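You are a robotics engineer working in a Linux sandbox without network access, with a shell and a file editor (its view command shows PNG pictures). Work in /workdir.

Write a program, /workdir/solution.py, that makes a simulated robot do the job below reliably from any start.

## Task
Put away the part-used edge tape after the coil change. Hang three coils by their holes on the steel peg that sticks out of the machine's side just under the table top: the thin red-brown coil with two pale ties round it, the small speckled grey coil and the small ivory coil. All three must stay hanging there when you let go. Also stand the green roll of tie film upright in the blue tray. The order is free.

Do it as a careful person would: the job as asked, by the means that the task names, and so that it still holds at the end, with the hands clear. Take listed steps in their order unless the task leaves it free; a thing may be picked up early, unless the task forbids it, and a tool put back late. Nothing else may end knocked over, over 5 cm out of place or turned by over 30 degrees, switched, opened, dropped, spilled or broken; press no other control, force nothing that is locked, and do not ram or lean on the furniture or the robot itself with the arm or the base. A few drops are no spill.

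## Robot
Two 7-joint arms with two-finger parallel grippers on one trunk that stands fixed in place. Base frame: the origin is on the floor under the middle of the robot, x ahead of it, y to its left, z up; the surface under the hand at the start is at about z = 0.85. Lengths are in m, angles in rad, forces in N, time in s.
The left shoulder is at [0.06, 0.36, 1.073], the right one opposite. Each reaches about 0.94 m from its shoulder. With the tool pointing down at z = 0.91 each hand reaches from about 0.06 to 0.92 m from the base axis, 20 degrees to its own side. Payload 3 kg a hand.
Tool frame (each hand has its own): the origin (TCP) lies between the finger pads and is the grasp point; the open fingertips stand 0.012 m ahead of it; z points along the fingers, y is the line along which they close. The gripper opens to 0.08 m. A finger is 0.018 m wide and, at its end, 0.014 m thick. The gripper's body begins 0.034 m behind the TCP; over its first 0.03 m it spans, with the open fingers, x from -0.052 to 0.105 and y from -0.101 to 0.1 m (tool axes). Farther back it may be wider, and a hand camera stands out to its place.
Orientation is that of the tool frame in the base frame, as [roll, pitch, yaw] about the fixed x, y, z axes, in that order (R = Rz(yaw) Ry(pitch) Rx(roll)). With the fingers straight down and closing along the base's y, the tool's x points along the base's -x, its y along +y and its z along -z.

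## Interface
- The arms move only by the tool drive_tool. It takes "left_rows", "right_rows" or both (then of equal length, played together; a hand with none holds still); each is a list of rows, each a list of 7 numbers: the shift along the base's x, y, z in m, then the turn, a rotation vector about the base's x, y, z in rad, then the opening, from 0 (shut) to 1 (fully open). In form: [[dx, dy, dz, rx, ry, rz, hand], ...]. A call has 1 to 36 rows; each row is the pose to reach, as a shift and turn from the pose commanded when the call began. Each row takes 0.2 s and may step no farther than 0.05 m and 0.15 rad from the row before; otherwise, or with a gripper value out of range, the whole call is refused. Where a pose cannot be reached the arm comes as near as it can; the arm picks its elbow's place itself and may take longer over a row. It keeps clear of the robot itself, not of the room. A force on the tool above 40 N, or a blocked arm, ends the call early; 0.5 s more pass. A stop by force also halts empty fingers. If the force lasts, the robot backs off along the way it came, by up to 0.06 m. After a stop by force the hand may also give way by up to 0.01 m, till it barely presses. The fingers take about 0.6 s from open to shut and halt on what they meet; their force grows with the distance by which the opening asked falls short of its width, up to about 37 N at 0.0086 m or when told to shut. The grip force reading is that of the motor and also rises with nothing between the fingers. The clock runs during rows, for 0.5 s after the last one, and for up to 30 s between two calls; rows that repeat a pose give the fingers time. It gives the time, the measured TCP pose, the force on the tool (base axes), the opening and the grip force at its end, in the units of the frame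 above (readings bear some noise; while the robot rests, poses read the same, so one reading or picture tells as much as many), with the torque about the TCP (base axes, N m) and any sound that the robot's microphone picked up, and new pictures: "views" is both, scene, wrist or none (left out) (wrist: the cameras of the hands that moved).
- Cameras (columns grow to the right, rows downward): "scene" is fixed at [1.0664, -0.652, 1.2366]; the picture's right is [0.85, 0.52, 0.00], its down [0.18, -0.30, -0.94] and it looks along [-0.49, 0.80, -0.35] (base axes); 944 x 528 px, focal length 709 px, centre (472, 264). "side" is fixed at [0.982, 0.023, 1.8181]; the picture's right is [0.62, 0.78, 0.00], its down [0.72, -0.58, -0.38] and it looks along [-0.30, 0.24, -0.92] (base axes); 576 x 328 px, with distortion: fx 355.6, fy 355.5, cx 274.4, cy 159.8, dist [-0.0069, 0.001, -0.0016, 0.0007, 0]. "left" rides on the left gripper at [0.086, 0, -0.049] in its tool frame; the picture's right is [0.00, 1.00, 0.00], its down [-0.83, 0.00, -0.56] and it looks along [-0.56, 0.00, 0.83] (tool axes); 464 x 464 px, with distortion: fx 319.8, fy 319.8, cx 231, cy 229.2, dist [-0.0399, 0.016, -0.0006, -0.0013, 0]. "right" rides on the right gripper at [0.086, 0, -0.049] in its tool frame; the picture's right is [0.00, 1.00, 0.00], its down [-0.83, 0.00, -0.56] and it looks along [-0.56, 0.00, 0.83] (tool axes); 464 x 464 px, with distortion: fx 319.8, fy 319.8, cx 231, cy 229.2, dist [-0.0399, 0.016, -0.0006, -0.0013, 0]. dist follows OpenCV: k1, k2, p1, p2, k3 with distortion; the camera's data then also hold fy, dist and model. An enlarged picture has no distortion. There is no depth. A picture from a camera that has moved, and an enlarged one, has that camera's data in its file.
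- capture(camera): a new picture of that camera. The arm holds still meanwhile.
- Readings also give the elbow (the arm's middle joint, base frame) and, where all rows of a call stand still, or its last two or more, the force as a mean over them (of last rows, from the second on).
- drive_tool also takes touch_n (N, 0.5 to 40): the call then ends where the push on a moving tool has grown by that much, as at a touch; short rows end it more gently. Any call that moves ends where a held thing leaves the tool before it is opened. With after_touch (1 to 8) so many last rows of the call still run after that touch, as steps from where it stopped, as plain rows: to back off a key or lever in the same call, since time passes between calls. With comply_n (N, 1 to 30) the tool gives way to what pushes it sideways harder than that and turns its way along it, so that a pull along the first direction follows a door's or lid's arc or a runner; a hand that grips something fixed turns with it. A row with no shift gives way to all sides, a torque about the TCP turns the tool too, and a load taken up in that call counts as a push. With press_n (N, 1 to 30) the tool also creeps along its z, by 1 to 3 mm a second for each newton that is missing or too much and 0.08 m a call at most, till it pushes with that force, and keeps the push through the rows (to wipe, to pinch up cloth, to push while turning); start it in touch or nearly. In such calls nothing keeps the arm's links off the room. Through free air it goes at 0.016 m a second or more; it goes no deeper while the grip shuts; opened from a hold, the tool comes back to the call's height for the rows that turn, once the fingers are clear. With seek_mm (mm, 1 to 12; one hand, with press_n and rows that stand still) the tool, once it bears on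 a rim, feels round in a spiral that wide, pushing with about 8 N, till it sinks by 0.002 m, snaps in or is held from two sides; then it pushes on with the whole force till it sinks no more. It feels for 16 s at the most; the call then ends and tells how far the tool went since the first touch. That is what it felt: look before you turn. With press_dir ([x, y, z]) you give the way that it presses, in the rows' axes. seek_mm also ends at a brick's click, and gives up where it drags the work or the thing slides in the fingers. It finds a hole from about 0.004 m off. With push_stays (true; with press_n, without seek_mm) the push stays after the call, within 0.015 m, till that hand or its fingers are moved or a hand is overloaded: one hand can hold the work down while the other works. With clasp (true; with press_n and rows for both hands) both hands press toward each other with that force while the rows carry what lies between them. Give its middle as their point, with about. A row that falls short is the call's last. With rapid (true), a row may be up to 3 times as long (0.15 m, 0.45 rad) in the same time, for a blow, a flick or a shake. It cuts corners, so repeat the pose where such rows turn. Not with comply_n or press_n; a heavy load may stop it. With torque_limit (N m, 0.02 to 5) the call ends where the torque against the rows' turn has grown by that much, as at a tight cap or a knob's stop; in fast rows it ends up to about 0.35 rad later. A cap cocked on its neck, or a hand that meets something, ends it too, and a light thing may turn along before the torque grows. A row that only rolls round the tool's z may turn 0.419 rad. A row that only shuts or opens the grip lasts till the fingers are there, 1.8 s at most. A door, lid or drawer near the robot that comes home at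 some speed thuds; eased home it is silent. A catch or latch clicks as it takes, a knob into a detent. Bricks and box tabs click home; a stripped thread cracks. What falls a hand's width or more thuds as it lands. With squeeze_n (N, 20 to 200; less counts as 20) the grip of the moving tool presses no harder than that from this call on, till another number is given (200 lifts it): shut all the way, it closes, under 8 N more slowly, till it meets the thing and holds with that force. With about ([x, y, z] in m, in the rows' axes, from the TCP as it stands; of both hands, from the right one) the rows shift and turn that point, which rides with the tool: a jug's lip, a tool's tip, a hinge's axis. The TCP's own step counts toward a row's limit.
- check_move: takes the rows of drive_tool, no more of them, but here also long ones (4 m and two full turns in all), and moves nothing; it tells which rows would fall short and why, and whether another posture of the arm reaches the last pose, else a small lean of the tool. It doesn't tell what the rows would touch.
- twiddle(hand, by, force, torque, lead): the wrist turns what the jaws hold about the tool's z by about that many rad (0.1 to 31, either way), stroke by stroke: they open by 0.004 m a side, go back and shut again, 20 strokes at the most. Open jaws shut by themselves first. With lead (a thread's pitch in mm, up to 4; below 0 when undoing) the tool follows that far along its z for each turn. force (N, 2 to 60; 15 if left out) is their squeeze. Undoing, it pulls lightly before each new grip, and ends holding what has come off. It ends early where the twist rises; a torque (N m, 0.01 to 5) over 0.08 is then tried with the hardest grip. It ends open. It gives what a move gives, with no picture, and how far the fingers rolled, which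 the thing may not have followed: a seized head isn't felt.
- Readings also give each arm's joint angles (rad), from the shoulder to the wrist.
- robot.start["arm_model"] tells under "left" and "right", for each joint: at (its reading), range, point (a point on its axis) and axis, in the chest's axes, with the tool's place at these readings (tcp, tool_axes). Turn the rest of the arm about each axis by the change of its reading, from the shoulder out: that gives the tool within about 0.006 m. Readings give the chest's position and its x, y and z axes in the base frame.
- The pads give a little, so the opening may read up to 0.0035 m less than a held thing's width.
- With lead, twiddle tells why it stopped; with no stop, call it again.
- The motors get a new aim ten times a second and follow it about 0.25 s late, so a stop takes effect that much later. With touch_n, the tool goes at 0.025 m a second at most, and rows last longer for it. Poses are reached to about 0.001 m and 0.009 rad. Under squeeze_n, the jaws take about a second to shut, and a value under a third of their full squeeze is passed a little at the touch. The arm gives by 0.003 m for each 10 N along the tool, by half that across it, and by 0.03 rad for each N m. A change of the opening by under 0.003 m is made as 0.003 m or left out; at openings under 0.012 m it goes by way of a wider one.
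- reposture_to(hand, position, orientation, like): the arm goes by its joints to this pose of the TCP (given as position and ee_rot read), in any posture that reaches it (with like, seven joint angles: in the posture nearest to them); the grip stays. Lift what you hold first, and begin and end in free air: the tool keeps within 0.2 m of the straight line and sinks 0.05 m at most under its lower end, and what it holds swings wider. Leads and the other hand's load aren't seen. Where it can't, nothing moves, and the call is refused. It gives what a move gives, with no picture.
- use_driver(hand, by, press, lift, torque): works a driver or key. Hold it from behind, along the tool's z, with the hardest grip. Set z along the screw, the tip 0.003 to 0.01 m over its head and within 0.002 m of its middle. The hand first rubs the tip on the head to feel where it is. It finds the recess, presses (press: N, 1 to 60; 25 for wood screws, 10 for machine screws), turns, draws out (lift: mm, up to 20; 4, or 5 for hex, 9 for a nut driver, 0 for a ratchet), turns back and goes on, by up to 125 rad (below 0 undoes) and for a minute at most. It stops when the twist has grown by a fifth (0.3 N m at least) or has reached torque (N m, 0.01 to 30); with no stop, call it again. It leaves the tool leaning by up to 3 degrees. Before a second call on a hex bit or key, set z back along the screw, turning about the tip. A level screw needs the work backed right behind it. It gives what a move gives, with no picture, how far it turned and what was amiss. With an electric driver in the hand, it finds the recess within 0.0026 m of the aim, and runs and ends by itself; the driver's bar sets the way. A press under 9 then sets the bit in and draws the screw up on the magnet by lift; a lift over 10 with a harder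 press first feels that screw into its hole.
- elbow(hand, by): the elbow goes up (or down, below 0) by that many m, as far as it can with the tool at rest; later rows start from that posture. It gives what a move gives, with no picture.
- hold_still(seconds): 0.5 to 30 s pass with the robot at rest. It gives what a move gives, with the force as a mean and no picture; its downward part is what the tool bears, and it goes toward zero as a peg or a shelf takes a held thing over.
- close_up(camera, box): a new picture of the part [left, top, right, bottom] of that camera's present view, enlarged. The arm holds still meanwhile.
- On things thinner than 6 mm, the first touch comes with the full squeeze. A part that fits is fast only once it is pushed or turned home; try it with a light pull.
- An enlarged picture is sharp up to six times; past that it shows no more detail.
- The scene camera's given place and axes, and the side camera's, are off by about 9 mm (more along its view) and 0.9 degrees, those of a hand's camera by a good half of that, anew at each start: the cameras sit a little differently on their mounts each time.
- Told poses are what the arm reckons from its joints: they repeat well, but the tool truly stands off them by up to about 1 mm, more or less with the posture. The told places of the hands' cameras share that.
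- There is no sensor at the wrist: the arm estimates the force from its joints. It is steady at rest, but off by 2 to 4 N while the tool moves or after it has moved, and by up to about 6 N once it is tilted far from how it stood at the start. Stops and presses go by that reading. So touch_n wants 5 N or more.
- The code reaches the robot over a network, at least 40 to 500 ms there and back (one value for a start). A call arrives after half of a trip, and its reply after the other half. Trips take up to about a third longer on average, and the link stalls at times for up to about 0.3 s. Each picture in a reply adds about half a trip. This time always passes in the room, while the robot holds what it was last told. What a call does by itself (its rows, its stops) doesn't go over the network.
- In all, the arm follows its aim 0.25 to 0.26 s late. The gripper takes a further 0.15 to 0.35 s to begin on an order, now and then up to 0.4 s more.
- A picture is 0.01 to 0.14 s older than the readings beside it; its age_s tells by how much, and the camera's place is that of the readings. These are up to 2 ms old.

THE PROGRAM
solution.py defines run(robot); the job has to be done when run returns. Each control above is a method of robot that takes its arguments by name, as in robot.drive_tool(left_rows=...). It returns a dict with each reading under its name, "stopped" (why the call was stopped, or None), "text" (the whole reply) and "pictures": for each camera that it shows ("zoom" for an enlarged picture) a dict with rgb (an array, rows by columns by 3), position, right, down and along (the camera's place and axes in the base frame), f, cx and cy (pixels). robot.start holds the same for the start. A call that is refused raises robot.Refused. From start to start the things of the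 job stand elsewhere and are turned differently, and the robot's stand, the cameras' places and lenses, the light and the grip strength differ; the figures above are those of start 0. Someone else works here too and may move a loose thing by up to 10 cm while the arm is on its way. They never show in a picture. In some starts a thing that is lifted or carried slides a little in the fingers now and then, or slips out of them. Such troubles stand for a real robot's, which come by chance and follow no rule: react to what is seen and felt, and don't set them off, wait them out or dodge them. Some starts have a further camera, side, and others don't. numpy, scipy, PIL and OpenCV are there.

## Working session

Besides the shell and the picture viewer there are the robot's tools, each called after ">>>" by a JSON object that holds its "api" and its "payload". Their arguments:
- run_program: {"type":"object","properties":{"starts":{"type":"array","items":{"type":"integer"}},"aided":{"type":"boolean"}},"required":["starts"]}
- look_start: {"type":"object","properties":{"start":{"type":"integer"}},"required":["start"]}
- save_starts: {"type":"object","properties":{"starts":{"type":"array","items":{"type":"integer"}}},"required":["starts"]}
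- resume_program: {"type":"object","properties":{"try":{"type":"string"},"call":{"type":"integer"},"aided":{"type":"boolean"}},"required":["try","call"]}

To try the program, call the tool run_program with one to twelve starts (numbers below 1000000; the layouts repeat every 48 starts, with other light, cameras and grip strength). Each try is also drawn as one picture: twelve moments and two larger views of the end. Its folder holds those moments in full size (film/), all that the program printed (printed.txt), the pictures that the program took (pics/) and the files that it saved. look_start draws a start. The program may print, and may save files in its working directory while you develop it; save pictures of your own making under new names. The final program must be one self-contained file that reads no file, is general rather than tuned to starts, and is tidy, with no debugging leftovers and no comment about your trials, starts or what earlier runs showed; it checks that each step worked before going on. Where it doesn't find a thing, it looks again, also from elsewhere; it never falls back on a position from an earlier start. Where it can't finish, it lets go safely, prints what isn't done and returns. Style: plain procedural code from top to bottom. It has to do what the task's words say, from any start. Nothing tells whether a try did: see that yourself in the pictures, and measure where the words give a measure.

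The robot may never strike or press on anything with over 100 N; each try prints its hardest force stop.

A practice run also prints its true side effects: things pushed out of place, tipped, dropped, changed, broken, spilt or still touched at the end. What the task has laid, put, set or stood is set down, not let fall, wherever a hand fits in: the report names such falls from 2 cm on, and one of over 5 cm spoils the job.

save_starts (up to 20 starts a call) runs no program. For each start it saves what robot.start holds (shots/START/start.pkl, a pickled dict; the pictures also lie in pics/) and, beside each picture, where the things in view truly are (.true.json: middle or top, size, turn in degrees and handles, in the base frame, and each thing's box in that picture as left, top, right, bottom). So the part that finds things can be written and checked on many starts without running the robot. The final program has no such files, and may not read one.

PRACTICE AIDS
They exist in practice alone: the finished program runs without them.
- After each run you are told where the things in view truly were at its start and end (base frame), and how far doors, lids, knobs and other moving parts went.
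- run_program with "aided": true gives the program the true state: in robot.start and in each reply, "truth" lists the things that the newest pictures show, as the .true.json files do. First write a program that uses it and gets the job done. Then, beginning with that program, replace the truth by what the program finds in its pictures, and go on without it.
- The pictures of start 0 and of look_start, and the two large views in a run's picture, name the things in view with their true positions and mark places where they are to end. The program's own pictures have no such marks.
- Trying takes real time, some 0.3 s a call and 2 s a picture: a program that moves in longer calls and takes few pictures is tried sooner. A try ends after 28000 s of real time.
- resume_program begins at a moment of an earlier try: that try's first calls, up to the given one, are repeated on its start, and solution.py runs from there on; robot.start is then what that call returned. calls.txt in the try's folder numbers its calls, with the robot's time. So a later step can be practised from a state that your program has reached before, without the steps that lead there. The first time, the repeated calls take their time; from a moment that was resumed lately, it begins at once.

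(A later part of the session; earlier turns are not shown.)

View /workdir/runs/023_start124/film.png

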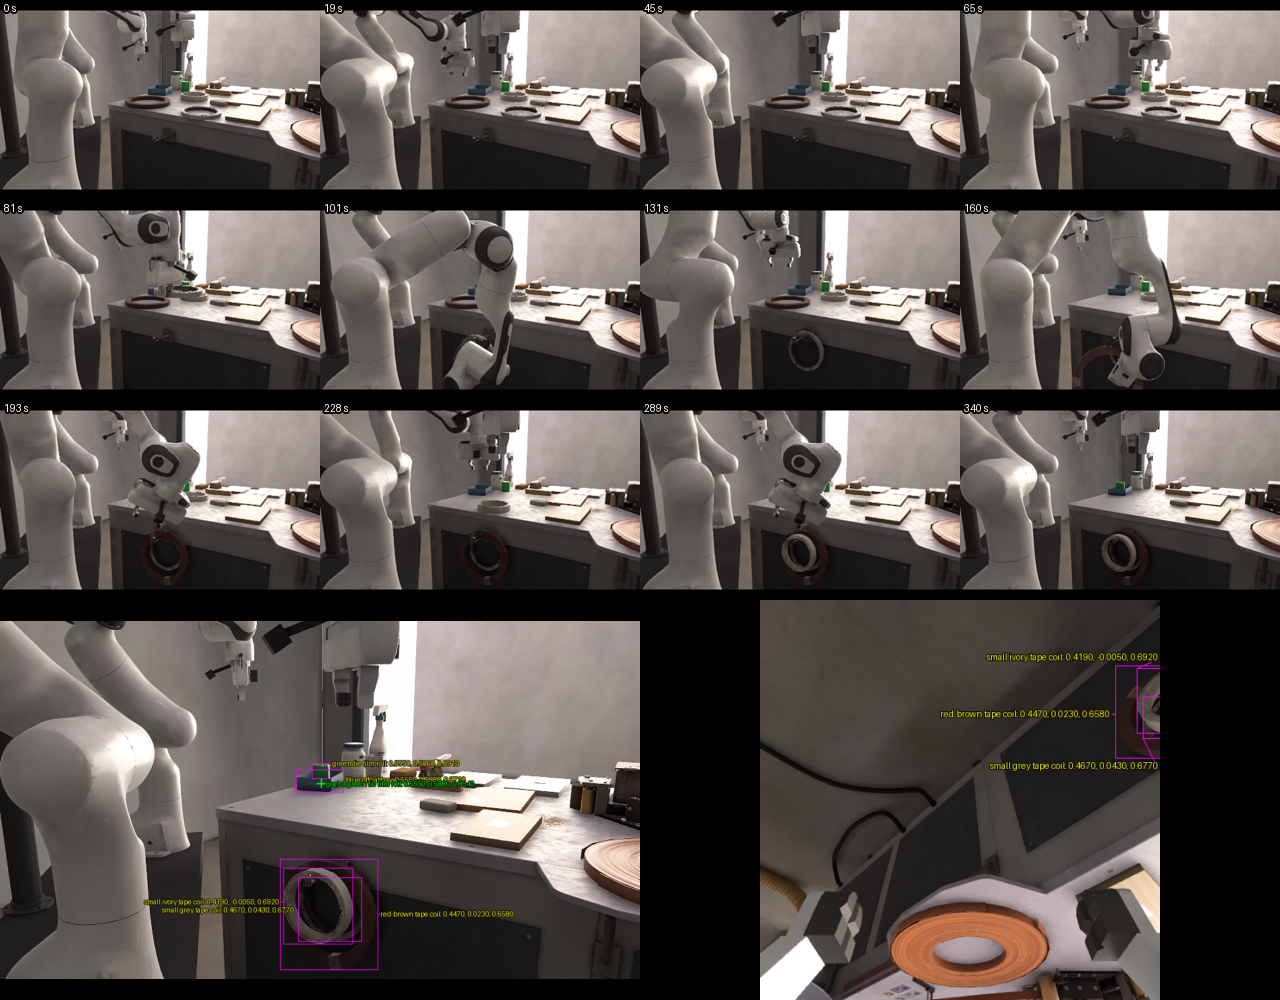

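>>> {"api": "run_program", "payload": {"starts": [102,103,104,105,106,107,108,109,110,111,113,114], "aided": true}}

```text
start 102: the program ran to its end; ended at 369 s after 170 calls; force stops 0; side effects: none; picture: runs/024_start102/film.png
truly, at the start (base frame, m): red-brown tape coil middle [0.501, 0.321, 0.861], turned 47.0 degrees; coil peg top [0.542, 0.047, 0.757], turned -45.0 degrees; small grey tape coil middle [0.692, 0.122, 0.859], turned -111.0 degrees; small ivory tape coil middle [0.785, 0.416, 0.866], turned 49.0 degrees; green tie film roll middle [0.904, 0.639, 0.886], turned -99.0 degrees; offcut tray top [0.706, 0.611, 0.854], turned 68.0 degrees; tape offcut middle [0.674, 0.637, 0.854], turned 68.0 degrees; tape offcut middle [0.693, 0.617, 0.854], turned 68.0 degrees; blue offcut tray middle [0.706, 0.611, 0.872], turned 68.0 degrees; tape offcut middle [0.721, 0.615, 0.854], turned 68.0 degrees; tape offcut middle [0.74, 0.595, 0.854], turned 68.0 degrees
truly, at the end (base frame, m): red-brown tape coil middle [0.546, 0.051, 0.659], turned 134.0 degrees; coil peg top [0.542, 0.047, 0.757], turned -45.0 degrees; small grey tape coil middle [0.573, 0.078, 0.678], turned -39.0 degrees; small ivory tape coil middle [0.524, 0.03, 0.693], turned 131.0 degrees; green tie film roll middle [0.705, 0.611, 0.891], turned -144.0 degrees; offcut tray top [0.706, 0.611, 0.854], turned 68.0 degrees
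truly, parts that move: orange tape tip turns from -60 (shut) to 60 (open) degrees: -0 at the start, -0 to -0 on the way, -0 at the end; loose tape end turns from -60 (shut) to 60 (open) degrees: -0 at the start, -0 to -0 on the way, -0 at the end; edge cleaner spray bottle trigger turns from 0 (shut) to 20 (open) degrees: -0 at the start, -0 to -0 on the way, -0 at the end
setback in hang_coil grey: it is no longer where it was
t 368, 36 pictures

start 103: the program ran to its end; ended at 418 s after 190 calls; force stops 0; side effects: none; picture: runs/024_start103/film.png
truly, at the start (base frame, m): red-brown tape coil middle [0.563, 0.366, 0.861], turned 54.0 degrees; coil peg top [0.613, 0.047, 0.757], turned -45.0 degrees; small grey tape coil middle [0.821, 0.138, 0.859], turned 145.0 degrees; small ivory tape coil middle [0.891, 0.396, 0.866], turned -135.0 degrees; green tie film roll middle [0.823, 0.665, 0.886], turned -49.0 degrees; offcut tray top [0.703, 0.61, 0.854], turned -46.0 degrees; tape offcut middle [0.674, 0.585, 0.854], turned -46.0 degrees; tape offcut middle [0.7, 0.594, 0.854], turned -46.0 degrees; blue offcut tray middle [0.703, 0.61, 0.872], turned -46.0 degrees; tape offcut middle [0.714, 0.619, 0.854], turned -46.0 degrees; tape offcut middle [0.74, 0.628, 0.854], turned -46.0 degrees
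truly, at the end (base frame, m): red-brown tape coil middle [0.619, 0.055, 0.657], turned 134.0 degrees; coil peg top [0.613, 0.047, 0.757], turned -45.0 degrees; small grey tape coil middle [0.64, 0.074, 0.679], turned -52.0 degrees; small ivory tape coil middle [0.595, 0.029, 0.693], turned -46.0 degrees; green tie film roll middle [0.706, 0.611, 0.891], turned -38.0 degrees; offcut tray top [0.703, 0.61, 0.854], turned -46.0 degrees
truly, parts that move: edge cleaner spray bottle trigger turns from 0 (shut) to 20 (open) degrees: -0 at the start, -0 to -0 on the way, -0 at the end
setback in hang_coil grey: it slipped out of the fingers
setback in hang_coil ivory: it slipped out of the fingers
t 418, 36 pictures

start 104: the program ran to its end; ended at 398 s after 151 calls; force stops 0; side effects: none; picture: runs/024_start104/film.png
truly, at the start (base frame, m): red-brown tape coil middle [0.551, 0.241, 0.861], turned -135.0 degrees; coil peg top [0.578, -0.059, 0.757], turned -45.0 degrees; small grey tape coil middle [0.809, 0.02, 0.859], turned 143.0 degrees; small ivory tape coil middle [0.878, 0.273, 0.866], turned 131.0 degrees; green tie film roll middle [0.906, 0.552, 0.886], turned -38.0 degrees; offcut tray top [0.694, 0.516, 0.854], turned 136.0 degrees; tape offcut middle [0.658, 0.497, 0.854], turned 136.0 degrees; tape offcut middle [0.684, 0.507, 0.854], turned 136.0 degrees; blue offcut tray middle [0.694, 0.516, 0.872], turned 136.0 degrees; tape offcut middle [0.697, 0.532, 0.854], turned 136.0 degrees; tape offcut middle [0.723, 0.542, 0.854], turned 136.0 degrees; lid middle [0.848, 0.651, 0.974], turned 135.0 degrees; hard felt pad middle [0.933, 0.113, 0.862], turned -55.0 degrees; glue pellet jar middle [0.848, 0.651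, 0.914], turned 135.0 degrees
truly, at the end (base frame, m): red-brown tape coil middle [0.582, -0.054, 0.659], turned -46.0 degrees; coil peg top [0.578, -0.059, 0.757], turned -45.0 degrees; small grey tape coil middle [0.603, -0.033, 0.678], turned -54.0 degrees; small ivory tape coil middle [0.56, -0.076, 0.693], turned 153.0 degrees; green tie film roll middle [0.694, 0.515, 0.891], turned -38.0 degrees; offcut tray top [0.694, 0.516, 0.854], turned 136.0 degrees
truly, parts that move: orange tape tip turns from -60 (shut) to 60 (open) degrees: -0 at the start, -0 to -0 on the way, -0 at the end; loose tape end turns from -60 (shut) to 60 (open) degrees: -0 at the start, -0 to -0 on the way, -0 at the end; edge cleaner spray bottle trigger turns from 0 (shut) to 20 (open) degrees: -0 at the start, -0 to -0 on the way, -0 at the end
t 398, 30 pictures

start 105: the program ran to its end; ended at 716 s after 323 calls; force stops 0; side effects: none; picture: runs/024_start105/film.png
truly, at the start (base frame, m): red-brown tape coil middle [0.503, 0.368, 0.861], turned -48.0 degrees; coil peg top [0.578, 0.012, 0.757], turned -45.0 degrees; small grey tape coil middle [0.747, 0.081, 0.859], turned 16.0 degrees; small ivory tape coil middle [0.834, 0.396, 0.866], turned 40.0 degrees; green tie film roll middle [0.878, 0.596, 0.886], turned 18.0 degrees; offcut tray top [0.677, 0.556, 0.854], turned 41.0 degrees; blue offcut tray middle [0.677, 0.556, 0.872], turned 41.0 degrees; tape offcut middle [0.668, 0.568, 0.854], turned 41.0 degrees; tape offcut middle [0.699, 0.526, 0.854], turned 41.0 degrees; tape offcut middle [0.692, 0.553, 0.854], turned 41.0 degrees; tape offcut middle [0.661, 0.595, 0.854], turned 41.0 degrees
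truly, at the end (base frame, m): red-brown tape coil middle [0.585, 0.019, 0.658], turned -24.0 degrees; coil peg top [0.578, 0.012, 0.757], turned -45.0 degrees; small grey tape coil middle [0.603, 0.037, 0.679], turned 134.0 degrees; small ivory tape coil middle [0.562, -0.004, 0.693], turned 132.0 degrees; green tie film roll middle [0.676, 0.555, 0.891], turned 174.0 degrees; offcut tray top [0.677, 0.556, 0.854], turned 41.0 degrees
truly, parts that move: orange tape tip turns from -60 (shut) to 60 (open) degrees: -0 at the start, -0 to -0 on the way, -0 at the end; edge cleaner spray bottle trigger turns from 0 (shut) to 20 (open) degrees: -0 at the start, -0 to -0 on the way, -0 at the end
setback in hang_coil ivory: it slipped out of the fingers
setback in stand_roll roll: the way was blocked
setback in stand_roll roll: it slipped out of the fingers
setback in stand_roll roll: the way was blocked
t 716, 59 pictures

start 106: the program ran to its end; ended at 429 s after 175 calls; force stops 0; side effects: none; picture: runs/024_start106/film.png
truly, at the start (base frame, m): red-brown tape coil middle [0.478, 0.3, 0.861], turned -56.0 degrees; coil peg top [0.542, -0.023, 0.757], turned -45.0 degrees; small grey tape coil middle [0.694, 0.115, 0.859], turned 149.0 degrees; small ivory tape coil middle [0.793, 0.362, 0.866], turned 51.0 degrees; green tie film roll middle [0.878, 0.564, 0.886], turned -17.0 degrees; offcut tray top [0.698, 0.521, 0.854], turned -129.0 degrees; tape offcut middle [0.682, 0.522, 0.854], turned -129.0 degrees; tape offcut middle [0.67, 0.547, 0.854], turned -129.0 degrees; blue offcut tray middle [0.698, 0.521, 0.872], turned -129.0 degrees; tape offcut middle [0.708, 0.512, 0.854], turned -129.0 degrees; tape offcut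 middle [0.72, 0.486, 0.854], turned -129.0 degrees
truly, at the end (base frame, m): red-brown tape coil middle [0.547, -0.019, 0.658], turned -26.0 degrees; coil peg top [0.542, -0.023, 0.757], turned -45.0 degrees; small grey tape coil middle [0.569, 0.004, 0.678], turned -55.0 degrees; small ivory tape coil middle [0.526, -0.04, 0.693], turned 131.0 degrees; green tie film roll middle [0.697, 0.521, 0.891], turned -92.0 degrees; offcut tray top [0.698, 0.521, 0.854], turned -129.0 degrees
truly, parts that move: edge cleaner spray bottle trigger turns from 0 (shut) to 20 (open) degrees: -0 at the start, -0 to -0 on the way, -0 at the end
setback in hang_coil ivory: it is no longer where it was
setback in hang_coil ivory: it slipped out of the fingers
t 429, 36 pictures

start 107: the program ran to its end; ended at 404 s after 151 calls; force stops 0; side effects: none; picture: runs/024_start107/film.png
truly, at the start (base frame, m): red-brown tape coil middle [0.488, 0.12, 0.861], turned -136.0 degrees; coil peg top [0.578, -0.2, 0.757], turned -45.0 degrees; small grey tape coil middle [0.756, -0.131, 0.859], turned 105.0 degrees; small ivory tape coil middle [0.856, 0.188, 0.866], turned -139.0 degrees; green tie film roll middle [0.918, 0.421, 0.886], turned -49.0 degrees; offcut tray top [0.657, 0.305, 0.854], turned 126.0 degrees; tape offcut middle [0.618, 0.292, 0.854], turned 126.0 degrees; tape offcut middle [0.645, 0.297, 0.854], turned 126.0 degrees; blue offcut tray middle [0.657, 0.305, 0.872], turned 126.0 degrees; tape offcut middle [0.662, 0.32, 0.854], turned 126.0 degrees; tape offcut middle [0.689, 0.325, 0.854], turned 126.0 degrees; hard felt pad middle [0.933, -0.028, 0.862], turned -55.0 degrees; part label middle [0.976, -0.254,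 0.868], turned -135.0 degrees; oak drawer panel middle [0.976, -0.254, 0.859], turned -135.0 degrees
truly, at the end (base frame, m): red-brown tape coil middle [0.582, -0.195, 0.658], turned -46.0 degrees; coil peg top [0.578, -0.2, 0.757], turned -45.0 degrees; small grey tape coil middle [0.603, -0.175, 0.679], turned 164.0 degrees; small ivory tape coil middle [0.559, -0.218, 0.693], turned -71.0 degrees; green tie film roll middle [0.657, 0.302, 0.891], turned -71.0 degrees; offcut tray top [0.657, 0.305, 0.854], turned 126.0 degrees
truly, parts that move: edge cleaner spray bottle trigger turns from 0 (shut) to 20 (open) degrees: -0 at the start, -0 to -0 on the way, -0 at the end
t 404, 30 pictures

start 108: the program ran to its end; ended at 430 s after 169 calls; force stops 0; side effects: none; picture: runs/024_start108/film.png
truly, at the start (base frame, m): red-brown tape coil middle [0.516, 0.346, 0.861], turned -135.0 degrees; coil peg top [0.542, 0.047, 0.757], turned -45.0 degrees; small grey tape coil middle [0.698, 0.118, 0.859], turned 132.0 degrees; small ivory tape coil middle [0.82, 0.396, 0.866], turned -135.0 degrees; green tie film roll middle [0.924, 0.5, 0.886], turned 80.0 degrees; offcut tray top [0.681, 0.629, 0.854], turned 149.0 degrees; tape offcut middle [0.65, 0.602, 0.854], turned 148.0 degrees; tape offcut middle [0.673, 0.617, 0.854], turned 148.0 degrees; blue offcut tray middle [0.681, 0.629, 0.872], turned 149.0 degrees; tape offcut middle [0.68, 0.644, 0.854], turned 148.0 degrees; part label middle [0.94, -0.007, 0.868], turned -135.0 degrees
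truly, at the end (base frame, m): red-brown tape coil middle [0.548, 0.053, 0.658], turned -46.0 degrees; coil peg top [0.542, 0.047, 0.757], turned -45.0 degrees; small grey tape coil middle [0.578, 0.081, 0.678], turned -53.0 degrees; small ivory tape coil middle [0.525, 0.03, 0.693], turned -46.0 degrees; green tie film roll middle [0.679, 0.63, 0.891], turned 87.0 degrees; offcut tray top [0.681, 0.629, 0.854], turned 149.0 degrees
truly, parts that move: orange tape tip turns from -60 (shut) to 60 (open) degrees: -0 at the start, -0 to -0 on the way, -0 at the end; loose tape end turns from -60 (shut) to 60 (open) degrees: -0 at the start, -0 to -0 on the way, -0 at the end; edge cleaner spray bottle trigger turns from 0 (shut) to 20 (open) degrees: -0 at the start, -0 to -0 on the way, -0 at the end
setback in hang_coil grey: it is no longer where it was
setback in hang_coil ivory: it slipped out of the fingers
t 430, 34 pictures

start 109: the program ran to its end; ended at 647 s after 265 calls; force stops 0; side effects: tie film tipped; picture: runs/024_start109/film.png
truly, at the start (base frame, m): red-brown tape coil middle [0.52, 0.128, 0.861], turned -118.0 degrees; coil peg top [0.578, -0.2, 0.757], turned -45.0 degrees; small grey tape coil middle [0.745, -0.107, 0.859], turned 119.0 degrees; small ivory tape coil middle [0.854, 0.181, 0.866], turned 135.0 degrees; green tie film roll middle [0.961, 0.435, 0.886], turned 91.0 degrees; offcut tray top [0.733, 0.388, 0.854], turned 154.0 degrees; tape offcut middle [0.705, 0.359, 0.854], turned 154.0 degrees; tape offcut middle [0.726, 0.376, 0.854], turned 154.0 degrees; blue offcut tray middle [0.733, 0.388, 0.872], turned 154.0 degrees; tape offcut middle [0.731, 0.404, 0.854], turned 154.0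 degrees; tape offcut middle [0.752, 0.421, 0.854], turned 154.0 degrees; hard felt pad middle [0.933, -0.028, 0.862], turned -55.0 degrees
truly, at the end (base frame, m): 
truly, parts that move: edge cleaner spray bottle trigger turns from 0 (shut) to 20 (open) degrees: -0 at the start, -0 to -0 on the way, -0 at the end
setback in hang_coil ivory: it is no longer where it was
setback in hang_coil ivory: it slipped out of the fingers
setback in hang_coil ivory: it slipped out of the fingers
setback in stand_roll roll: it slipped out of the fingers
setback in stand_roll roll: it slipped out of the fingers
setback in stand_roll roll: it isn't where and as it was thought to be
setback in stand_roll roll: it isn't where and as it was thought to be
setback in stand_roll roll: it isn't where and as it was thought to be
setback in stand_roll roll: it isn't where and as it was thought to be
setback in stand_roll roll: it isn't where and as it was thought to be
not done: the green roll doesn't stand in the tray
t 647, 55 pictures

start 110: the program ran to its end; ended at 344 s after 157 calls; force stops 0; side effects: none; picture: runs/024_start110/film.png
truly, at the start (base frame, m): red-brown tape coil middle [0.536, 0.122, 0.861], turned -45.0 degrees; coil peg top [0.578, -0.2, 0.757], turned -45.0 degrees; small grey tape coil middle [0.762, -0.124, 0.859], turned 139.0 degrees; small ivory tape coil middle [0.856, 0.148, 0.866], turned -135.0 degrees; green tie film roll middle [0.966, 0.239, 0.886], turned 127.0 degrees; offcut tray top [0.788, 0.316, 0.854], turned -137.0 degrees; tape offcut middle [0.764, 0.345, 0.854], turned -137.0 degrees; tape offcut middle [0.773, 0.319, 0.854], turned -137.0 degrees; blue offcut tray middle [0.788, 0.316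, 0.872], turned -137.0 degrees; tape offcut middle [0.797, 0.305, 0.854], turned -137.0 degrees; tape offcut middle [0.806, 0.279, 0.854], turned -137.0 degrees; part label middle [0.976, -0.255, 0.868], turned -135.0 degrees; oak drawer panel middle [0.976, -0.255, 0.859], turned -135.0 degrees
truly, at the end (base frame, m): red-brown tape coil middle [0.582, -0.194, 0.657], turned 10.0 degrees; coil peg top [0.578, -0.2, 0.757], turned -45.0 degrees; small grey tape coil middle [0.602, -0.176, 0.679], turned -52.0 degrees; small ivory tape coil middle [0.561, -0.219, 0.693], turned -47.0 degrees; green tie film roll middle [0.787, 0.317, 0.891], turned 120.0 degrees; offcut tray top [0.788, 0.316, 0.854], turned -137.0 degrees
setback in hang_coil ivory: it is no longer where it was
t 344, 32 pictures

start 111: the program ran to its end; ended at 346 s after 151 calls; force stops 0; side effects: none; picture: runs/024_start111/film.png
truly, at the start (base frame, m): red-brown tape coil middle [0.505, 0.307, 0.861], turned 133.0 degrees; coil peg top [0.542, -0.023, 0.757], turned -45.0 degrees; small grey tape coil middle [0.684, 0.079, 0.859], turned 95.0 degrees; small ivory tape coil middle [0.82, 0.325, 0.866], turned -135.0 degrees; green tie film roll middle [0.918, 0.429, 0.886], turned -87.0 degrees; offcut tray top [0.682, 0.56, 0.854], turned -44.0 degrees; tape offcut middle [0.653, 0.535, 0.854], turned -44.0 degrees; tape offcut middle [0.679, 0.545, 0.854], turned -44.0 degrees; blue offcut tray middle [0.682, 0.56, 0.872], turned -44.0 degrees; part label middle [0.94, -0.078, 0.868], turned -135.0 degrees; tape offcut middle [0.692, 0.569, 0.854], turned -44.0 degrees
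truly, at the end (base frame, m): red-brown tape coil middle [0.549, -0.017, 0.658], turned 156.0 degrees; coil peg top [0.542, -0.023, 0.757], turned -45.0 degrees; small grey tape coil middle [0.565, -0.001, 0.679], turned 142.0 degrees; small ivory tape coil middle [0.525, -0.04, 0.693], turned -46.0 degrees; green tie film roll middle [0.681, 0.561, 0.891], turned -87.0 degrees; offcut tray top [0.682, 0.56, 0.854], turned -44.0 degrees
truly, parts that move: edge cleaner spray bottle trigger turns from 0 (shut) to 20 (open) degrees: -0 at the start, -0 to -0 on the way, -0 at the end
t 346, 30 pictures

start 113: the program ran to its end; ended at 476 s after 194 calls; force stops 0; side effects: none; picture: runs/024_start113/film.png
truly, at the start (base frame, m): red-brown tape coil middle [0.552, 0.24, 0.861], turned -135.0 degrees; coil peg top [0.578, -0.059, 0.757], turned -45.0 degrees; small grey tape coil middle [0.783, 0.023, 0.859], turned 145.0 degrees; small ivory tape coil middle [0.856, 0.29, 0.866], turned -135.0 degrees; green tie film roll middle [0.979, 0.383, 0.886], turned -122.0 degrees; offcut tray top [0.689, 0.516, 0.854], turned 72.0 degrees; tape offcut middle [0.656, 0.541, 0.854], turned 72.0 degrees; blue offcut tray middle [0.689, 0.516, 0.872], turned 72.0 degrees; tape offcut middle [0.676, 0.522, 0.854], turned 72.0 degrees; tape offcut middle [0.704, 0.521, 0.854], turned 72.0 degrees; tape offcut middle [0.724, 0.502, 0.854], turned 72.0 degrees
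truly, at the end (base frame, m): red-brown tape coil middle [0.583, -0.053, 0.658], turned -46.0 degrees; coil peg top [0.578, -0.059, 0.757], turned -45.0 degrees; small grey tape coil middle [0.603, -0.033, 0.679], turned -53.0 degrees; small ivory tape coil middle [0.559, -0.077, 0.693], turned -46.0 degrees; green tie film roll middle [0.685, 0.516, 0.891], turned -130.0 degrees; offcut tray top [0.689, 0.516, 0.854], turned 72.0 degrees
truly, parts that move: orange tape tip turns from -60 (shut) to 60 (open) degrees: -0 at the start, -0 to -0 on the way, -0 at the end
setback in hang_coil red: it slipped out of the fingers
setback in hang_coil red: it slipped out of the fingers
setback in hang_coil red: it slipped out of the fingers
t 476, 39 pictures

start 114: the program ran to its end; ended at 350 s after 151 calls; force stops 0; side effects: none; picture: runs/024_start114/film.png
truly, at the start (base frame, m): red-brown tape coil middle [0.552, 0.028, 0.861], turned -135.0 degrees; coil peg top [0.578, -0.271, 0.757], turned -45.0 degrees; small grey tape coil middle [0.749, -0.179, 0.859], turned 80.0 degrees; small ivory tape coil middle [0.868, 0.106, 0.866], turned -42.0 degrees; green tie film roll middle [0.824, 0.335, 0.886], turned -61.0 degrees; offcut tray top [0.676, 0.294, 0.854], turned 150.0 degrees; tape offcut middle [0.645, 0.267, 0.854], turned 150.0 degrees; blue offcut tray middle [0.676, 0.294, 0.872], turned 150.0 degrees; tape offcut middle [0.668, 0.283, 0.854], turned 150.0 degrees; tape offcut middle [0.674, 0.31, 0.854], turned 150.0 degrees; tape offcut middle [0.697, 0.326, 0.854], turned 150.0 degrees; lid middle [0.848, 0.439, 0.974], turned 135.0 degrees; glue pellet jar middle [0.848, 0.439, 0.914], turned 135.0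 degrees
truly, at the end (base frame, m): red-brown tape coil middle [0.585, -0.263, 0.658], turned -44.0 degrees; coil peg top [0.578, -0.271, 0.757], turned -45.0 degrees; small grey tape coil middle [0.604, -0.244, 0.678], turned 144.0 degrees; small ivory tape coil middle [0.561, -0.288, 0.693], turned -17.0 degrees; green tie film roll middle [0.675, 0.294, 0.891], turned -54.0 degrees; offcut tray top [0.676, 0.294, 0.854], turned 150.0 degrees
truly, parts that move: edge cleaner spray bottle trigger turns from 0 (shut) to 20 (open) degrees: -0 at the start, -0 to -0 on the way, -0 at the end
setback in hang_coil red: it is no longer where it was
t 350, 30 pictures
```

```bash
cd /workdir && awk '/locate_roll/{f=1} f' runs/024_start109/trace.txt | grep -vE 'travel|rise|park' | sed -E 's/ q( -?[0-9.]+){7}//' | cut -c1-170 | head -75
```

```text
PIC 33 locate_roll left
SEE tray tray 0.732 0.388 0.850 0.09 err -1 0 -4
SEE roll roll 0.964 0.436 0.886 0.08 err 3 1 0
SEE core core 10.824 0.00 
SEE jar jar 0.848 0.511 0.850 0.04 
SEE cup cup 0.940 0.545 0.850 0.55 
SEE plan roll 0.000 -0.004 0.027 39.692 0.065 4.000 0.019 0.013 14.000 0.000 1.000 0.03 
  l t387 stand_roll>approach p 0.934 0.418 0.971 e 1.1/0.003 F -2 0 4 w 0.0797 g0  
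PIC 34 approach left
SEE roll roll 0.960 0.435 0.886 0.08 err -1 -0 0
SEE core core 11.016 0.00 
  l t391 take>feel p 0.960 0.431 0.912 e 0.5/0.004 F -2 -1 1 w 0.0797 g0  
  l t393 take>set_fingers p 0.961 0.430 0.917 e 4.2/0.004 F -3 -3 8 w 0.0651 g20  
  l t395 carry_across>carry_to p 0.960 0.431 0.928 e 0.6/0.003 F -3 2 -0 w 0.0598 g20  
  l t396 carry_across>carry_to p 0.938 0.407 0.927 e 1.0/0.005 F -2 2 -0 w 0.0598 g20  
  l t398 carry_across>carry_to p 0.938 0.406 0.978 e 0.5/0.006 F -1 2 -0 w 0.0598 g20  
  l t402 carry_across>carry_to p 0.626 0.102 0.979 e 6.9/0.013 F -0 2 3 w 0.0486 g0 stopped in row 22 (left hand): the held thing left the tool; the commanded pose is now
setback in stand_roll roll: it slipped out of the fingers
  l t404 recover>set_fingers p 0.627 0.102 0.979 e 0.3/0.001 F -2 2 3 w 0.0800 g0  
PIC 35 locate_roll left
SEE tray tray 0.732 0.388 0.850 0.10 err -1 -0 -4
PIC 36 locate_roll left
SEE tray tray 0.732 0.388 0.850 0.09 err -1 -0 -4
PIC 37 locate_roll left
SEE tray tray 0.733 0.389 0.850 0.11 err 0 1 -4
SEE lying roll 0.608 0.028 0.880 0.14 err 1 -1 1
SEE jar jar 0.851 0.511 0.850 0.05 
SEE cup cup 0.712 0.378 0.850 0.30 
SEE plan roll 0.000 0.000 0.021 40.000 0.065 4.000 0.003 0.001 0.000 0.000 1.000 0.01 
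  l t424 stand_roll>approach p 0.627 0.083 0.932 e 0.6/0.003 F 1 -0 1 w 0.0800 g0  
PIC 38 approach left
SEE lying roll 0.607 0.029 0.880 0.02 err 0 0 1
  l t429 take>feel p 0.614 0.049 0.880 e 0.2/0.002 F 3 1 2 w 0.0800 g0  
  l t431 take>set_fingers p 0.614 0.049 0.880 e 0.2/0.002 F 3 2 2 w 0.0605 g21  
  l t432 carry_across>carry_to p 0.614 0.049 0.895 e 0.3/0.004 F 2 2 -1 w 0.0605 g21  
  l t434 carry_across>carry_to p 0.616 0.057 0.901 e 0.6/0.003 F -1 0 -1 w 0.0605 g21  
  l t435 carry_across>carry_to p 0.616 0.057 0.950 e 0.3/0.002 F -0 2 -0 w 0.0605 g21  
  l t440 carry_across>carry_to p 0.621 0.097 0.972 e 0.6/0.004 F -2 2 1 w 0.0605 g21  
  l t444 set_down>carry_by_feel p 0.622 0.096 0.907 e 6.5/0.006 F -2 1 3 w 0.0605 g21 stopped in row 15 (left hand): the force on the tool changed by as much as was asked
  l t445 let_go>set_fingers p 0.622 0.096 0.908 e 0.8/0.000 F -1 2 4 w 0.0800 g0  
  l t447 set_down>let_go p 0.592 0.109 0.966 e 0.6/0.000 F -2 0 1 w 0.0800 g0  
PIC 39 locate_roll left
SEE tray tray 0.733 0.388 0.850 0.17 err -0 0 -4
SEE roll roll 0.623 0.094 0.886 0.05 err 16 65 7
SEE core core 9.130 0.00 
SEE plan roll 0.000 0.000 0.027 65.000 0.065 3.000 0.004 0.003 14.000 0.000 0.000 0.01 
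  l t465 stand_roll>approach p 0.600 0.134 0.954 e 0.3/0.007 F -1 0 2 w 0.0800 g0  
PIC 40 approach left
SEE roll roll 0.623 0.096 0.886 0.06 err 16 67 7
SEE core core 11.693 0.00 
  l t470 take>feel p 0.623 0.096 0.913 e 0.5/0.005 F -2 1 1 w 0.0800 g0  
  l t472 take>set_fingers p 0.623 0.096 0.913 e 0.4/0.003 F -2 1 3 w 0.0603 g21  
  l t473 carry_across>carry_to p 0.623 0.096 0.928 e 0.4/0.002 F -1 1 1 w 0.0603 g21  
  l t474 carry_across>carry_to p 0.623 0.095 0.977 e 0.9/0.001 F 0 3 -0 w 0.0603 g21  
  l t479 carry_across>carry_to p 0.646 0.085 0.944 e 0.7/0.005 F 0 -1 -1 w 0.0603 g21  
  l t483 set_down>carry_by_feel p 0.646 0.085 0.879 e 5.1/0.007 F 1 -1 -1 w 0.0603 g21 stopped in row 16 (left hand): the force on the tool changed by as much as was aske
  l t484 let_go>set_fingers p 0.646 0.085 0.879 e 0.0/0.000 F 1 -1 -1 w 0.0800 g0  
  l t486 set_down>let_go p 0.665 0.076 0.944 e 0.7/0.000 F -1 -2 -1 w 0.0800 g0  
PIC 41 locate_roll left
SEE tray tray 0.732 0.388 0.850 0.18 err -1 0 -4
SEE lying roll 0.622 0.098 0.880 0.05 err -0 1 1
SEE plan roll 0.000 0.000 0.027 65.000 0.065 4.000 0.003 0.005 23.000 0.000 1.000 0.01 
  l t501 stand_roll>approach p 0.578 0.119 0.946 e 1.0/0.002 F -1 1 0 w 0.0800 g0  
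PIC 42 approach left
SEE lying roll 0.621 0.098 0.880 0.03 err -1 1 1
SEE core core 10.866 0.00 
  l t506 take>feel p 0.597 0.110 0.880 e 0.4/0.002 F -3 2 2 w 0.0800 g0  
  l t508 take>set_fingers p 0.597 0.110 0.880 e 0.4/0.004 F -3 1 2 w 0.0603 g21  
  l t509 carry_across>carry_to p 0.597 0.110 0.895 e 0.4/0.005 F -2 2 1 w 0.0603 g21  
  l t510 carry_across>carry_to p 0.601 0.107 0.899 e 0.5/0.005 F 0 0 0 w 0.0603 g21  
  l t512 carry_across>carry_to p 0.601 0.108 0.950 e 0.7/0.006 F -2 1 -0 w 0.0603 g21  
  l t516 carry_across>carry_to p 0.620 0.097 0.977 e 2.2/0.092 F 0 -2 -2 w 0.0345 g0 stopped in row 16 (left hand): the held thing left the tool; the commanded pose is no
setback in stand_roll roll: it slipped out of the fingers
  l t517 recover>set_fingers p 0.620 0.097 0.977 e 0.2/0.000 F -1 -3 -1 w 0.0800 g0  
PIC 43 locate_roll left
```

```bash
cd /workdir && awk '/locate_roll/{f=1} f' runs/024_start105/trace.txt | grep -vE 'travel|rise|park|SEE (jar|cup|core|tray)' | sed -E 's/ q( -?[0-9.]+){7}//' | cut -c1-150 | head -110
```

```text
PIC 36 locate_roll left
SEE roll roll 0.880 0.596 0.886 0.04 err 2 0 0
SEE plan roll 0.000 0.000 0.021 25.000 0.046 5.000 0.002 0.003 1.000 1.000 1.000 0.01 
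  l t359 stand_roll>approach p 0.869 0.578 0.973 e 0.7/0.003 F -1 -0 -1 w 0.0799 g0  
PIC 37 approach left
SEE roll roll 0.878 0.596 0.886 0.02 err 0 0 0
  l t363 take>feel p 0.877 0.597 0.907 e 0.9/0.003 F -1 -0 -1 w 0.0799 g0  
  l t365 take>set_fingers p 0.877 0.597 0.907 e 0.9/0.003 F -1 -0 -1 w 0.0592 g23  
  l t366 carry_across>carry_to p 0.878 0.596 0.922 e 0.7/0.002 F 0 1 -3 w 0.0592 g23  
  l t367 carry_across>carry_to p 0.880 0.596 0.972 e 0.5/0.002 F -0 0 -2 w 0.0533 g0 stopped in row 3 (left hand): the held thing left the tool; the c
setback in stand_roll roll: the way was blocked
  l t369 put_away>recover p 0.878 0.596 0.921 e 0.7/0.005 F 0 -0 -1 w 0.0111 g0  
  l t370 recover>feel p 0.878 0.596 0.903 e 0.6/0.003 F -1 -1 -1 w 0.0000 g20  
  l t372 let_go>set_fingers p 0.878 0.597 0.903 e 0.6/0.003 F -0 -1 -0 w 0.0799 g0  
  l t373 recover>let_go p 0.867 0.578 0.968 e 0.7/0.003 F -1 -0 -2 w 0.0799 g0  
PIC 38 locate_roll left
SEE lying roll 0.813 0.661 0.880 0.07 err 1 -0 1
SEE plan roll -0.027 0.000 0.000 90.000 0.065 4.000 0.023 0.006 0.000 0.000 0.000 0.03 
  l t384 stand_roll>approach p 0.790 0.630 0.966 e 0.6/0.001 F -1 -1 -2 w 0.0799 g0  
PIC 39 approach left
SEE lying roll 0.812 0.660 0.880 0.06 err -0 -1 1
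  l t388 take>feel p 0.803 0.650 0.904 e 0.8/0.001 F -0 -0 -1 w 0.0799 g0  
  l t389 take>set_fingers p 0.803 0.649 0.904 e 0.8/0.002 F -1 -0 2 w 0.0718 g24  
  l t390 carry_across>carry_to p 0.803 0.649 0.918 e 0.8/0.002 F -1 0 -2 w 0.0718 g23  
  l t392 carry_across>carry_to p 0.784 0.599 0.918 e 0.5/0.006 F 0 0 -2 w 0.0718 g24  
  l t393 carry_across>carry_to p 0.784 0.600 0.969 e 0.6/0.005 F 0 -0 -4 w 0.0718 g24  
  l t396 carry_across>carry_to p 0.664 0.312 0.969 e 1.0/0.003 F 0 2 -3 w 0.0718 g24  
  l t400 set_down>carry_by_feel p 0.664 0.311 0.904 e 6.8/0.003 F 0 0 -1 w 0.0718 g24 stopped in row 15 (left hand): the force on the tool changed by 
  l t401 let_go>set_fingers p 0.664 0.311 0.904 e 0.1/0.001 F -0 0 -2 w 0.0799 g0  
  l t403 set_down>let_go p 0.640 0.315 0.967 e 0.2/0.001 F 0 -0 -1 w 0.0799 g0  
PIC 40 locate_roll left
SEE lying roll 0.679 0.308 0.880 0.05 err 1 -1 1
SEE plan roll 0.000 0.000 0.021 40.000 0.065 4.000 0.003 0.001 0.000 0.000 1.000 0.01 
  l t414 stand_roll>approach p 0.670 0.249 0.933 e 0.8/0.003 F -2 -2 -2 w 0.0799 g0  
PIC 41 approach left
SEE lying roll 0.678 0.308 0.880 0.04 err 0 -1 1
  l t418 take>feel p 0.675 0.287 0.881 e 0.8/0.002 F -2 -3 -3 w 0.0799 g0  
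  l t420 take>set_fingers p 0.675 0.287 0.881 e 0.7/0.003 F -2 -3 -3 w 0.0603 g22  
  l t421 carry_across>carry_to p 0.675 0.287 0.895 e 0.4/0.004 F -2 -2 -5 w 0.0603 g23  
  l t423 carry_across>carry_to p 0.676 0.291 0.901 e 1.3/0.002 F -1 -1 -1 w 0.0551 g22  
  l t425 carry_across>carry_to p 0.677 0.291 0.950 e 0.3/0.005 F -1 -1 -3 w 0.0514 g21  
setback in stand_roll roll: it slipped out of the fingers
  l t426 recover>set_fingers p 0.677 0.291 0.950 e 0.3/0.005 F -1 -1 -1 w 0.0795 g0  
PIC 42 locate_roll left
SEE lying roll 0.696 0.267 0.880 0.04 err 2 -1 1
SEE plan roll 0.000 0.000 0.021 40.000 0.065 4.000 0.003 0.001 0.000 0.000 1.000 0.01 
  l t439 stand_roll>approach p 0.694 0.207 0.932 e 0.5/0.006 F -2 -2 -2 w 0.0795 g0  
PIC 43 approach left
SEE lying roll 0.695 0.267 0.880 0.03 err 1 -1 1
  l t443 take>feel p 0.694 0.246 0.881 e 0.6/0.004 F -1 -4 -2 w 0.0795 g0  
  l t445 take>set_fingers p 0.694 0.246 0.880 e 0.2/0.006 F -1 -3 -2 w 0.0603 g22  
  l t446 carry_across>carry_to p 0.694 0.246 0.895 e 0.5/0.005 F -1 -3 -4 w 0.0603 g22  
  l t447 carry_across>carry_to p 0.692 0.256 0.899 e 0.7/0.004 F -2 -1 -4 w 0.0603 g23  
  l t448 carry_across>carry_to p 0.692 0.255 0.949 e 0.1/0.004 F -2 -2 -4 w 0.0603 g23  
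  l t453 carry_across>carry_to p 0.678 0.309 0.972 e 0.5/0.003 F -1 1 -4 w 0.0603 g22  
  l t457 set_down>carry_by_feel p 0.678 0.309 0.908 e 7.4/0.001 F 2 1 -2 w 0.0603 g22 stopped in row 15 (left hand): the force on the tool changed by 
  l t458 let_go>set_fingers p 0.678 0.309 0.908 e 0.0/0.000 F 1 1 -2 w 0.0799 g0  
  l t459 set_down>let_go p 0.645 0.313 0.966 e 0.8/0.002 F 0 1 -2 w 0.0799 g0  
PIC 44 locate_roll left
SEE roll roll 0.683 0.307 0.886 0.05 err 2 -1 0
SEE plan roll 0.000 0.000 0.027 65.000 0.065 3.000 0.004 0.003 12.000 0.000 0.000 0.01 
  l t476 stand_roll>approach p 0.646 0.334 0.955 e 0.8/0.002 F -0 2 -3 w 0.0799 g0  
PIC 45 approach left
SEE roll roll 0.682 0.309 0.886 0.03 err 1 1 0
  l t480 take>feel p 0.682 0.310 0.913 e 0.8/0.002 F -0 2 -2 w 0.0799 g0  
  l t482 take>set_fingers p 0.682 0.309 0.913 e 0.6/0.003 F -1 2 -2 w 0.0603 g23  
  l t483 carry_across>carry_to p 0.682 0.309 0.928 e 0.4/0.002 F 1 1 -5 w 0.0603 g23  
  l t484 carry_across>carry_to p 0.682 0.306 0.978 e 0.3/0.004 F 0 1 -5 w 0.0603 g23  
  l t489 carry_across>carry_to p 0.704 0.306 0.945 e 0.4/0.003 F -0 -0 -1 w 0.0603 g23  
  l t493 set_down>carry_by_feel p 0.705 0.306 0.880 e 5.8/0.001 F 0 -1 0 w 0.0603 g22 stopped in row 15 (left hand): the force on the tool changed by 
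  l t494 let_go>set_fingers p 0.705 0.306 0.880 e 0.0/0.000 F -0 -1 0 w 0.0799 g0  
  l t496 set_down>let_go p 0.726 0.305 0.945 e 0.2/0.002 F 0 0 -0 w 0.0799 g0  
PIC 46 locate_roll left
SEE lying roll 0.680 0.308 0.880 0.06 err 2 -0 1
SEE plan roll 0.000 0.000 0.027 65.000 0.065 4.000 0.003 0.005 23.000 0.000 1.000 0.01 
  l t510 stand_roll>approach p 0.632 0.312 0.945 e 0.4/0.002 F 0 1 0 w 0.0799 g0  
PIC 47 approach left
SEE lying roll 0.679 0.308 0.880 0.03 err 1 -0 1
  l t514 take>feel p 0.653 0.310 0.880 e 1.0/0.002 F -0 1 -0 w 0.0799 g0  
  l t516 take>set_fingers p 0.653 0.310 0.880 e 0.8/0.004 F -0 1 -0 w 0.0603 g22  
  l t517 carry_across>carry_to p 0.653 0.310 0.895 e 0.7/0.002 F -0 1 -4 w 0.0603 g23  
  l t518 carry_across>carry_to p 0.655 0.310 0.898 e 0.2/0.003 F 1 0 -3 w 0.0603 g22  
  l t519 carry_across>carry_to p 0.655 0.309 0.948 e 0.6/0.003 F -2 1 -3 w 0.0603 g23  
  l t524 carry_across>carry_to p 0.678 0.308 0.978 e 0.6/0.005 F -2 -3 -4 w 0.0603 g23  
  l t528 set_down>carry_by_feel p 0.678 0.308 0.912 e 5.1/0.003 F -2 -3 -2 w 0.0603 g23 stopped in row 16 (left hand): the force on the tool changed b
  l t529 let_go>set_fingers p 0.678 0.308 0.912 e 0.0/0.000 F -2 -3 -2 w 0.0799 g0  
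  l t531 set_down>let_go p 0.701 0.270 0.953 e 1.2/0.002 F -2 -3 -3 w 0.0799 g0  
PIC 48 locate_roll left
SEE roll roll 0.679 0.308 0.886 0.05 err 1 -1 0
SEE plan roll 0.000 0.000 0.021 0.000 0.046 5.000 0.001 0.001 0.000 1.000 1.000 0.00 
  l t546 stand_roll>approach p 0.679 0.308 0.976 e 0.8/0.003 F -0 1 1 w 0.0799 g0  
PIC 49 approach left
SEE roll roll 0.679 0.309 0.886 0.03 err 1 -0 0
  l t550 take>feel p 0.679 0.309 0.907 e 0.5/0.002 F -0 1 0 w 0.0799 g0  
  l t552 take>set_fingers p 0.679 0.309 0.907 e 0.3/0.001 F -0 1 -0 w 0.0603 g23  
  l t553 carry_across>carry_to p 0.680 0.309 0.922 e 0.5/0.001 F -1 1 -2 w 0.0603 g23  
  l t554 carry_across>carry_to p 0.679 0.308 0.972 e 0.6/0.003 F -1 1 -1 w 0.0540 g0 stopped in row 3 (left hand): the held thing left the tool; the c
setback in stand_roll roll: the way was blocked
  l t555 put_away>recover p 0.680 0.308 0.922 e 0.5/0.000 F -0 1 0 w 0.0185 g0  
  l t557 recover>feel p 0.679 0.308 0.903 e 0.4/0.000 F -0 0 -0 w 0.0000 g1  
  l t558 let_go>set_fingers p 0.679 0.309 0.903 e 0.1/0.000 F -0 0 -0 w 0.0795 g0  
  l t560 recover>let_go p 0.679 0.308 0.973 e 0.4/0.002 F -1 -0 -1 w 0.0795 g0  
PIC 50 locate_roll left
SEE lying roll 0.657 0.220 0.880 0.03 err 1 -1 1
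SEE plan roll 0.000 0.000 0.021 40.000 0.065 4.000 0.003 0.002 0.000 0.000 1.000 0.01 
  l t576 stand_roll>approach p 0.677 0.276 0.932 e 0.6/0.002 F -0 3 -0 w 0.0795 g0  
PIC 51 approach left
SEE lying roll 0.658 0.221 0.880 0.02 err 2 0 1
  l t580 take>feel p 0.665 0.241 0.879 e 0.6/0.003 F 0 2 -0 w 0.0795 g0  
  l t582 take>set_fingers p 0.665 0.241 0.880 e 0.3/0.002 F 0 2 -0 w 0.0607 g22  
```

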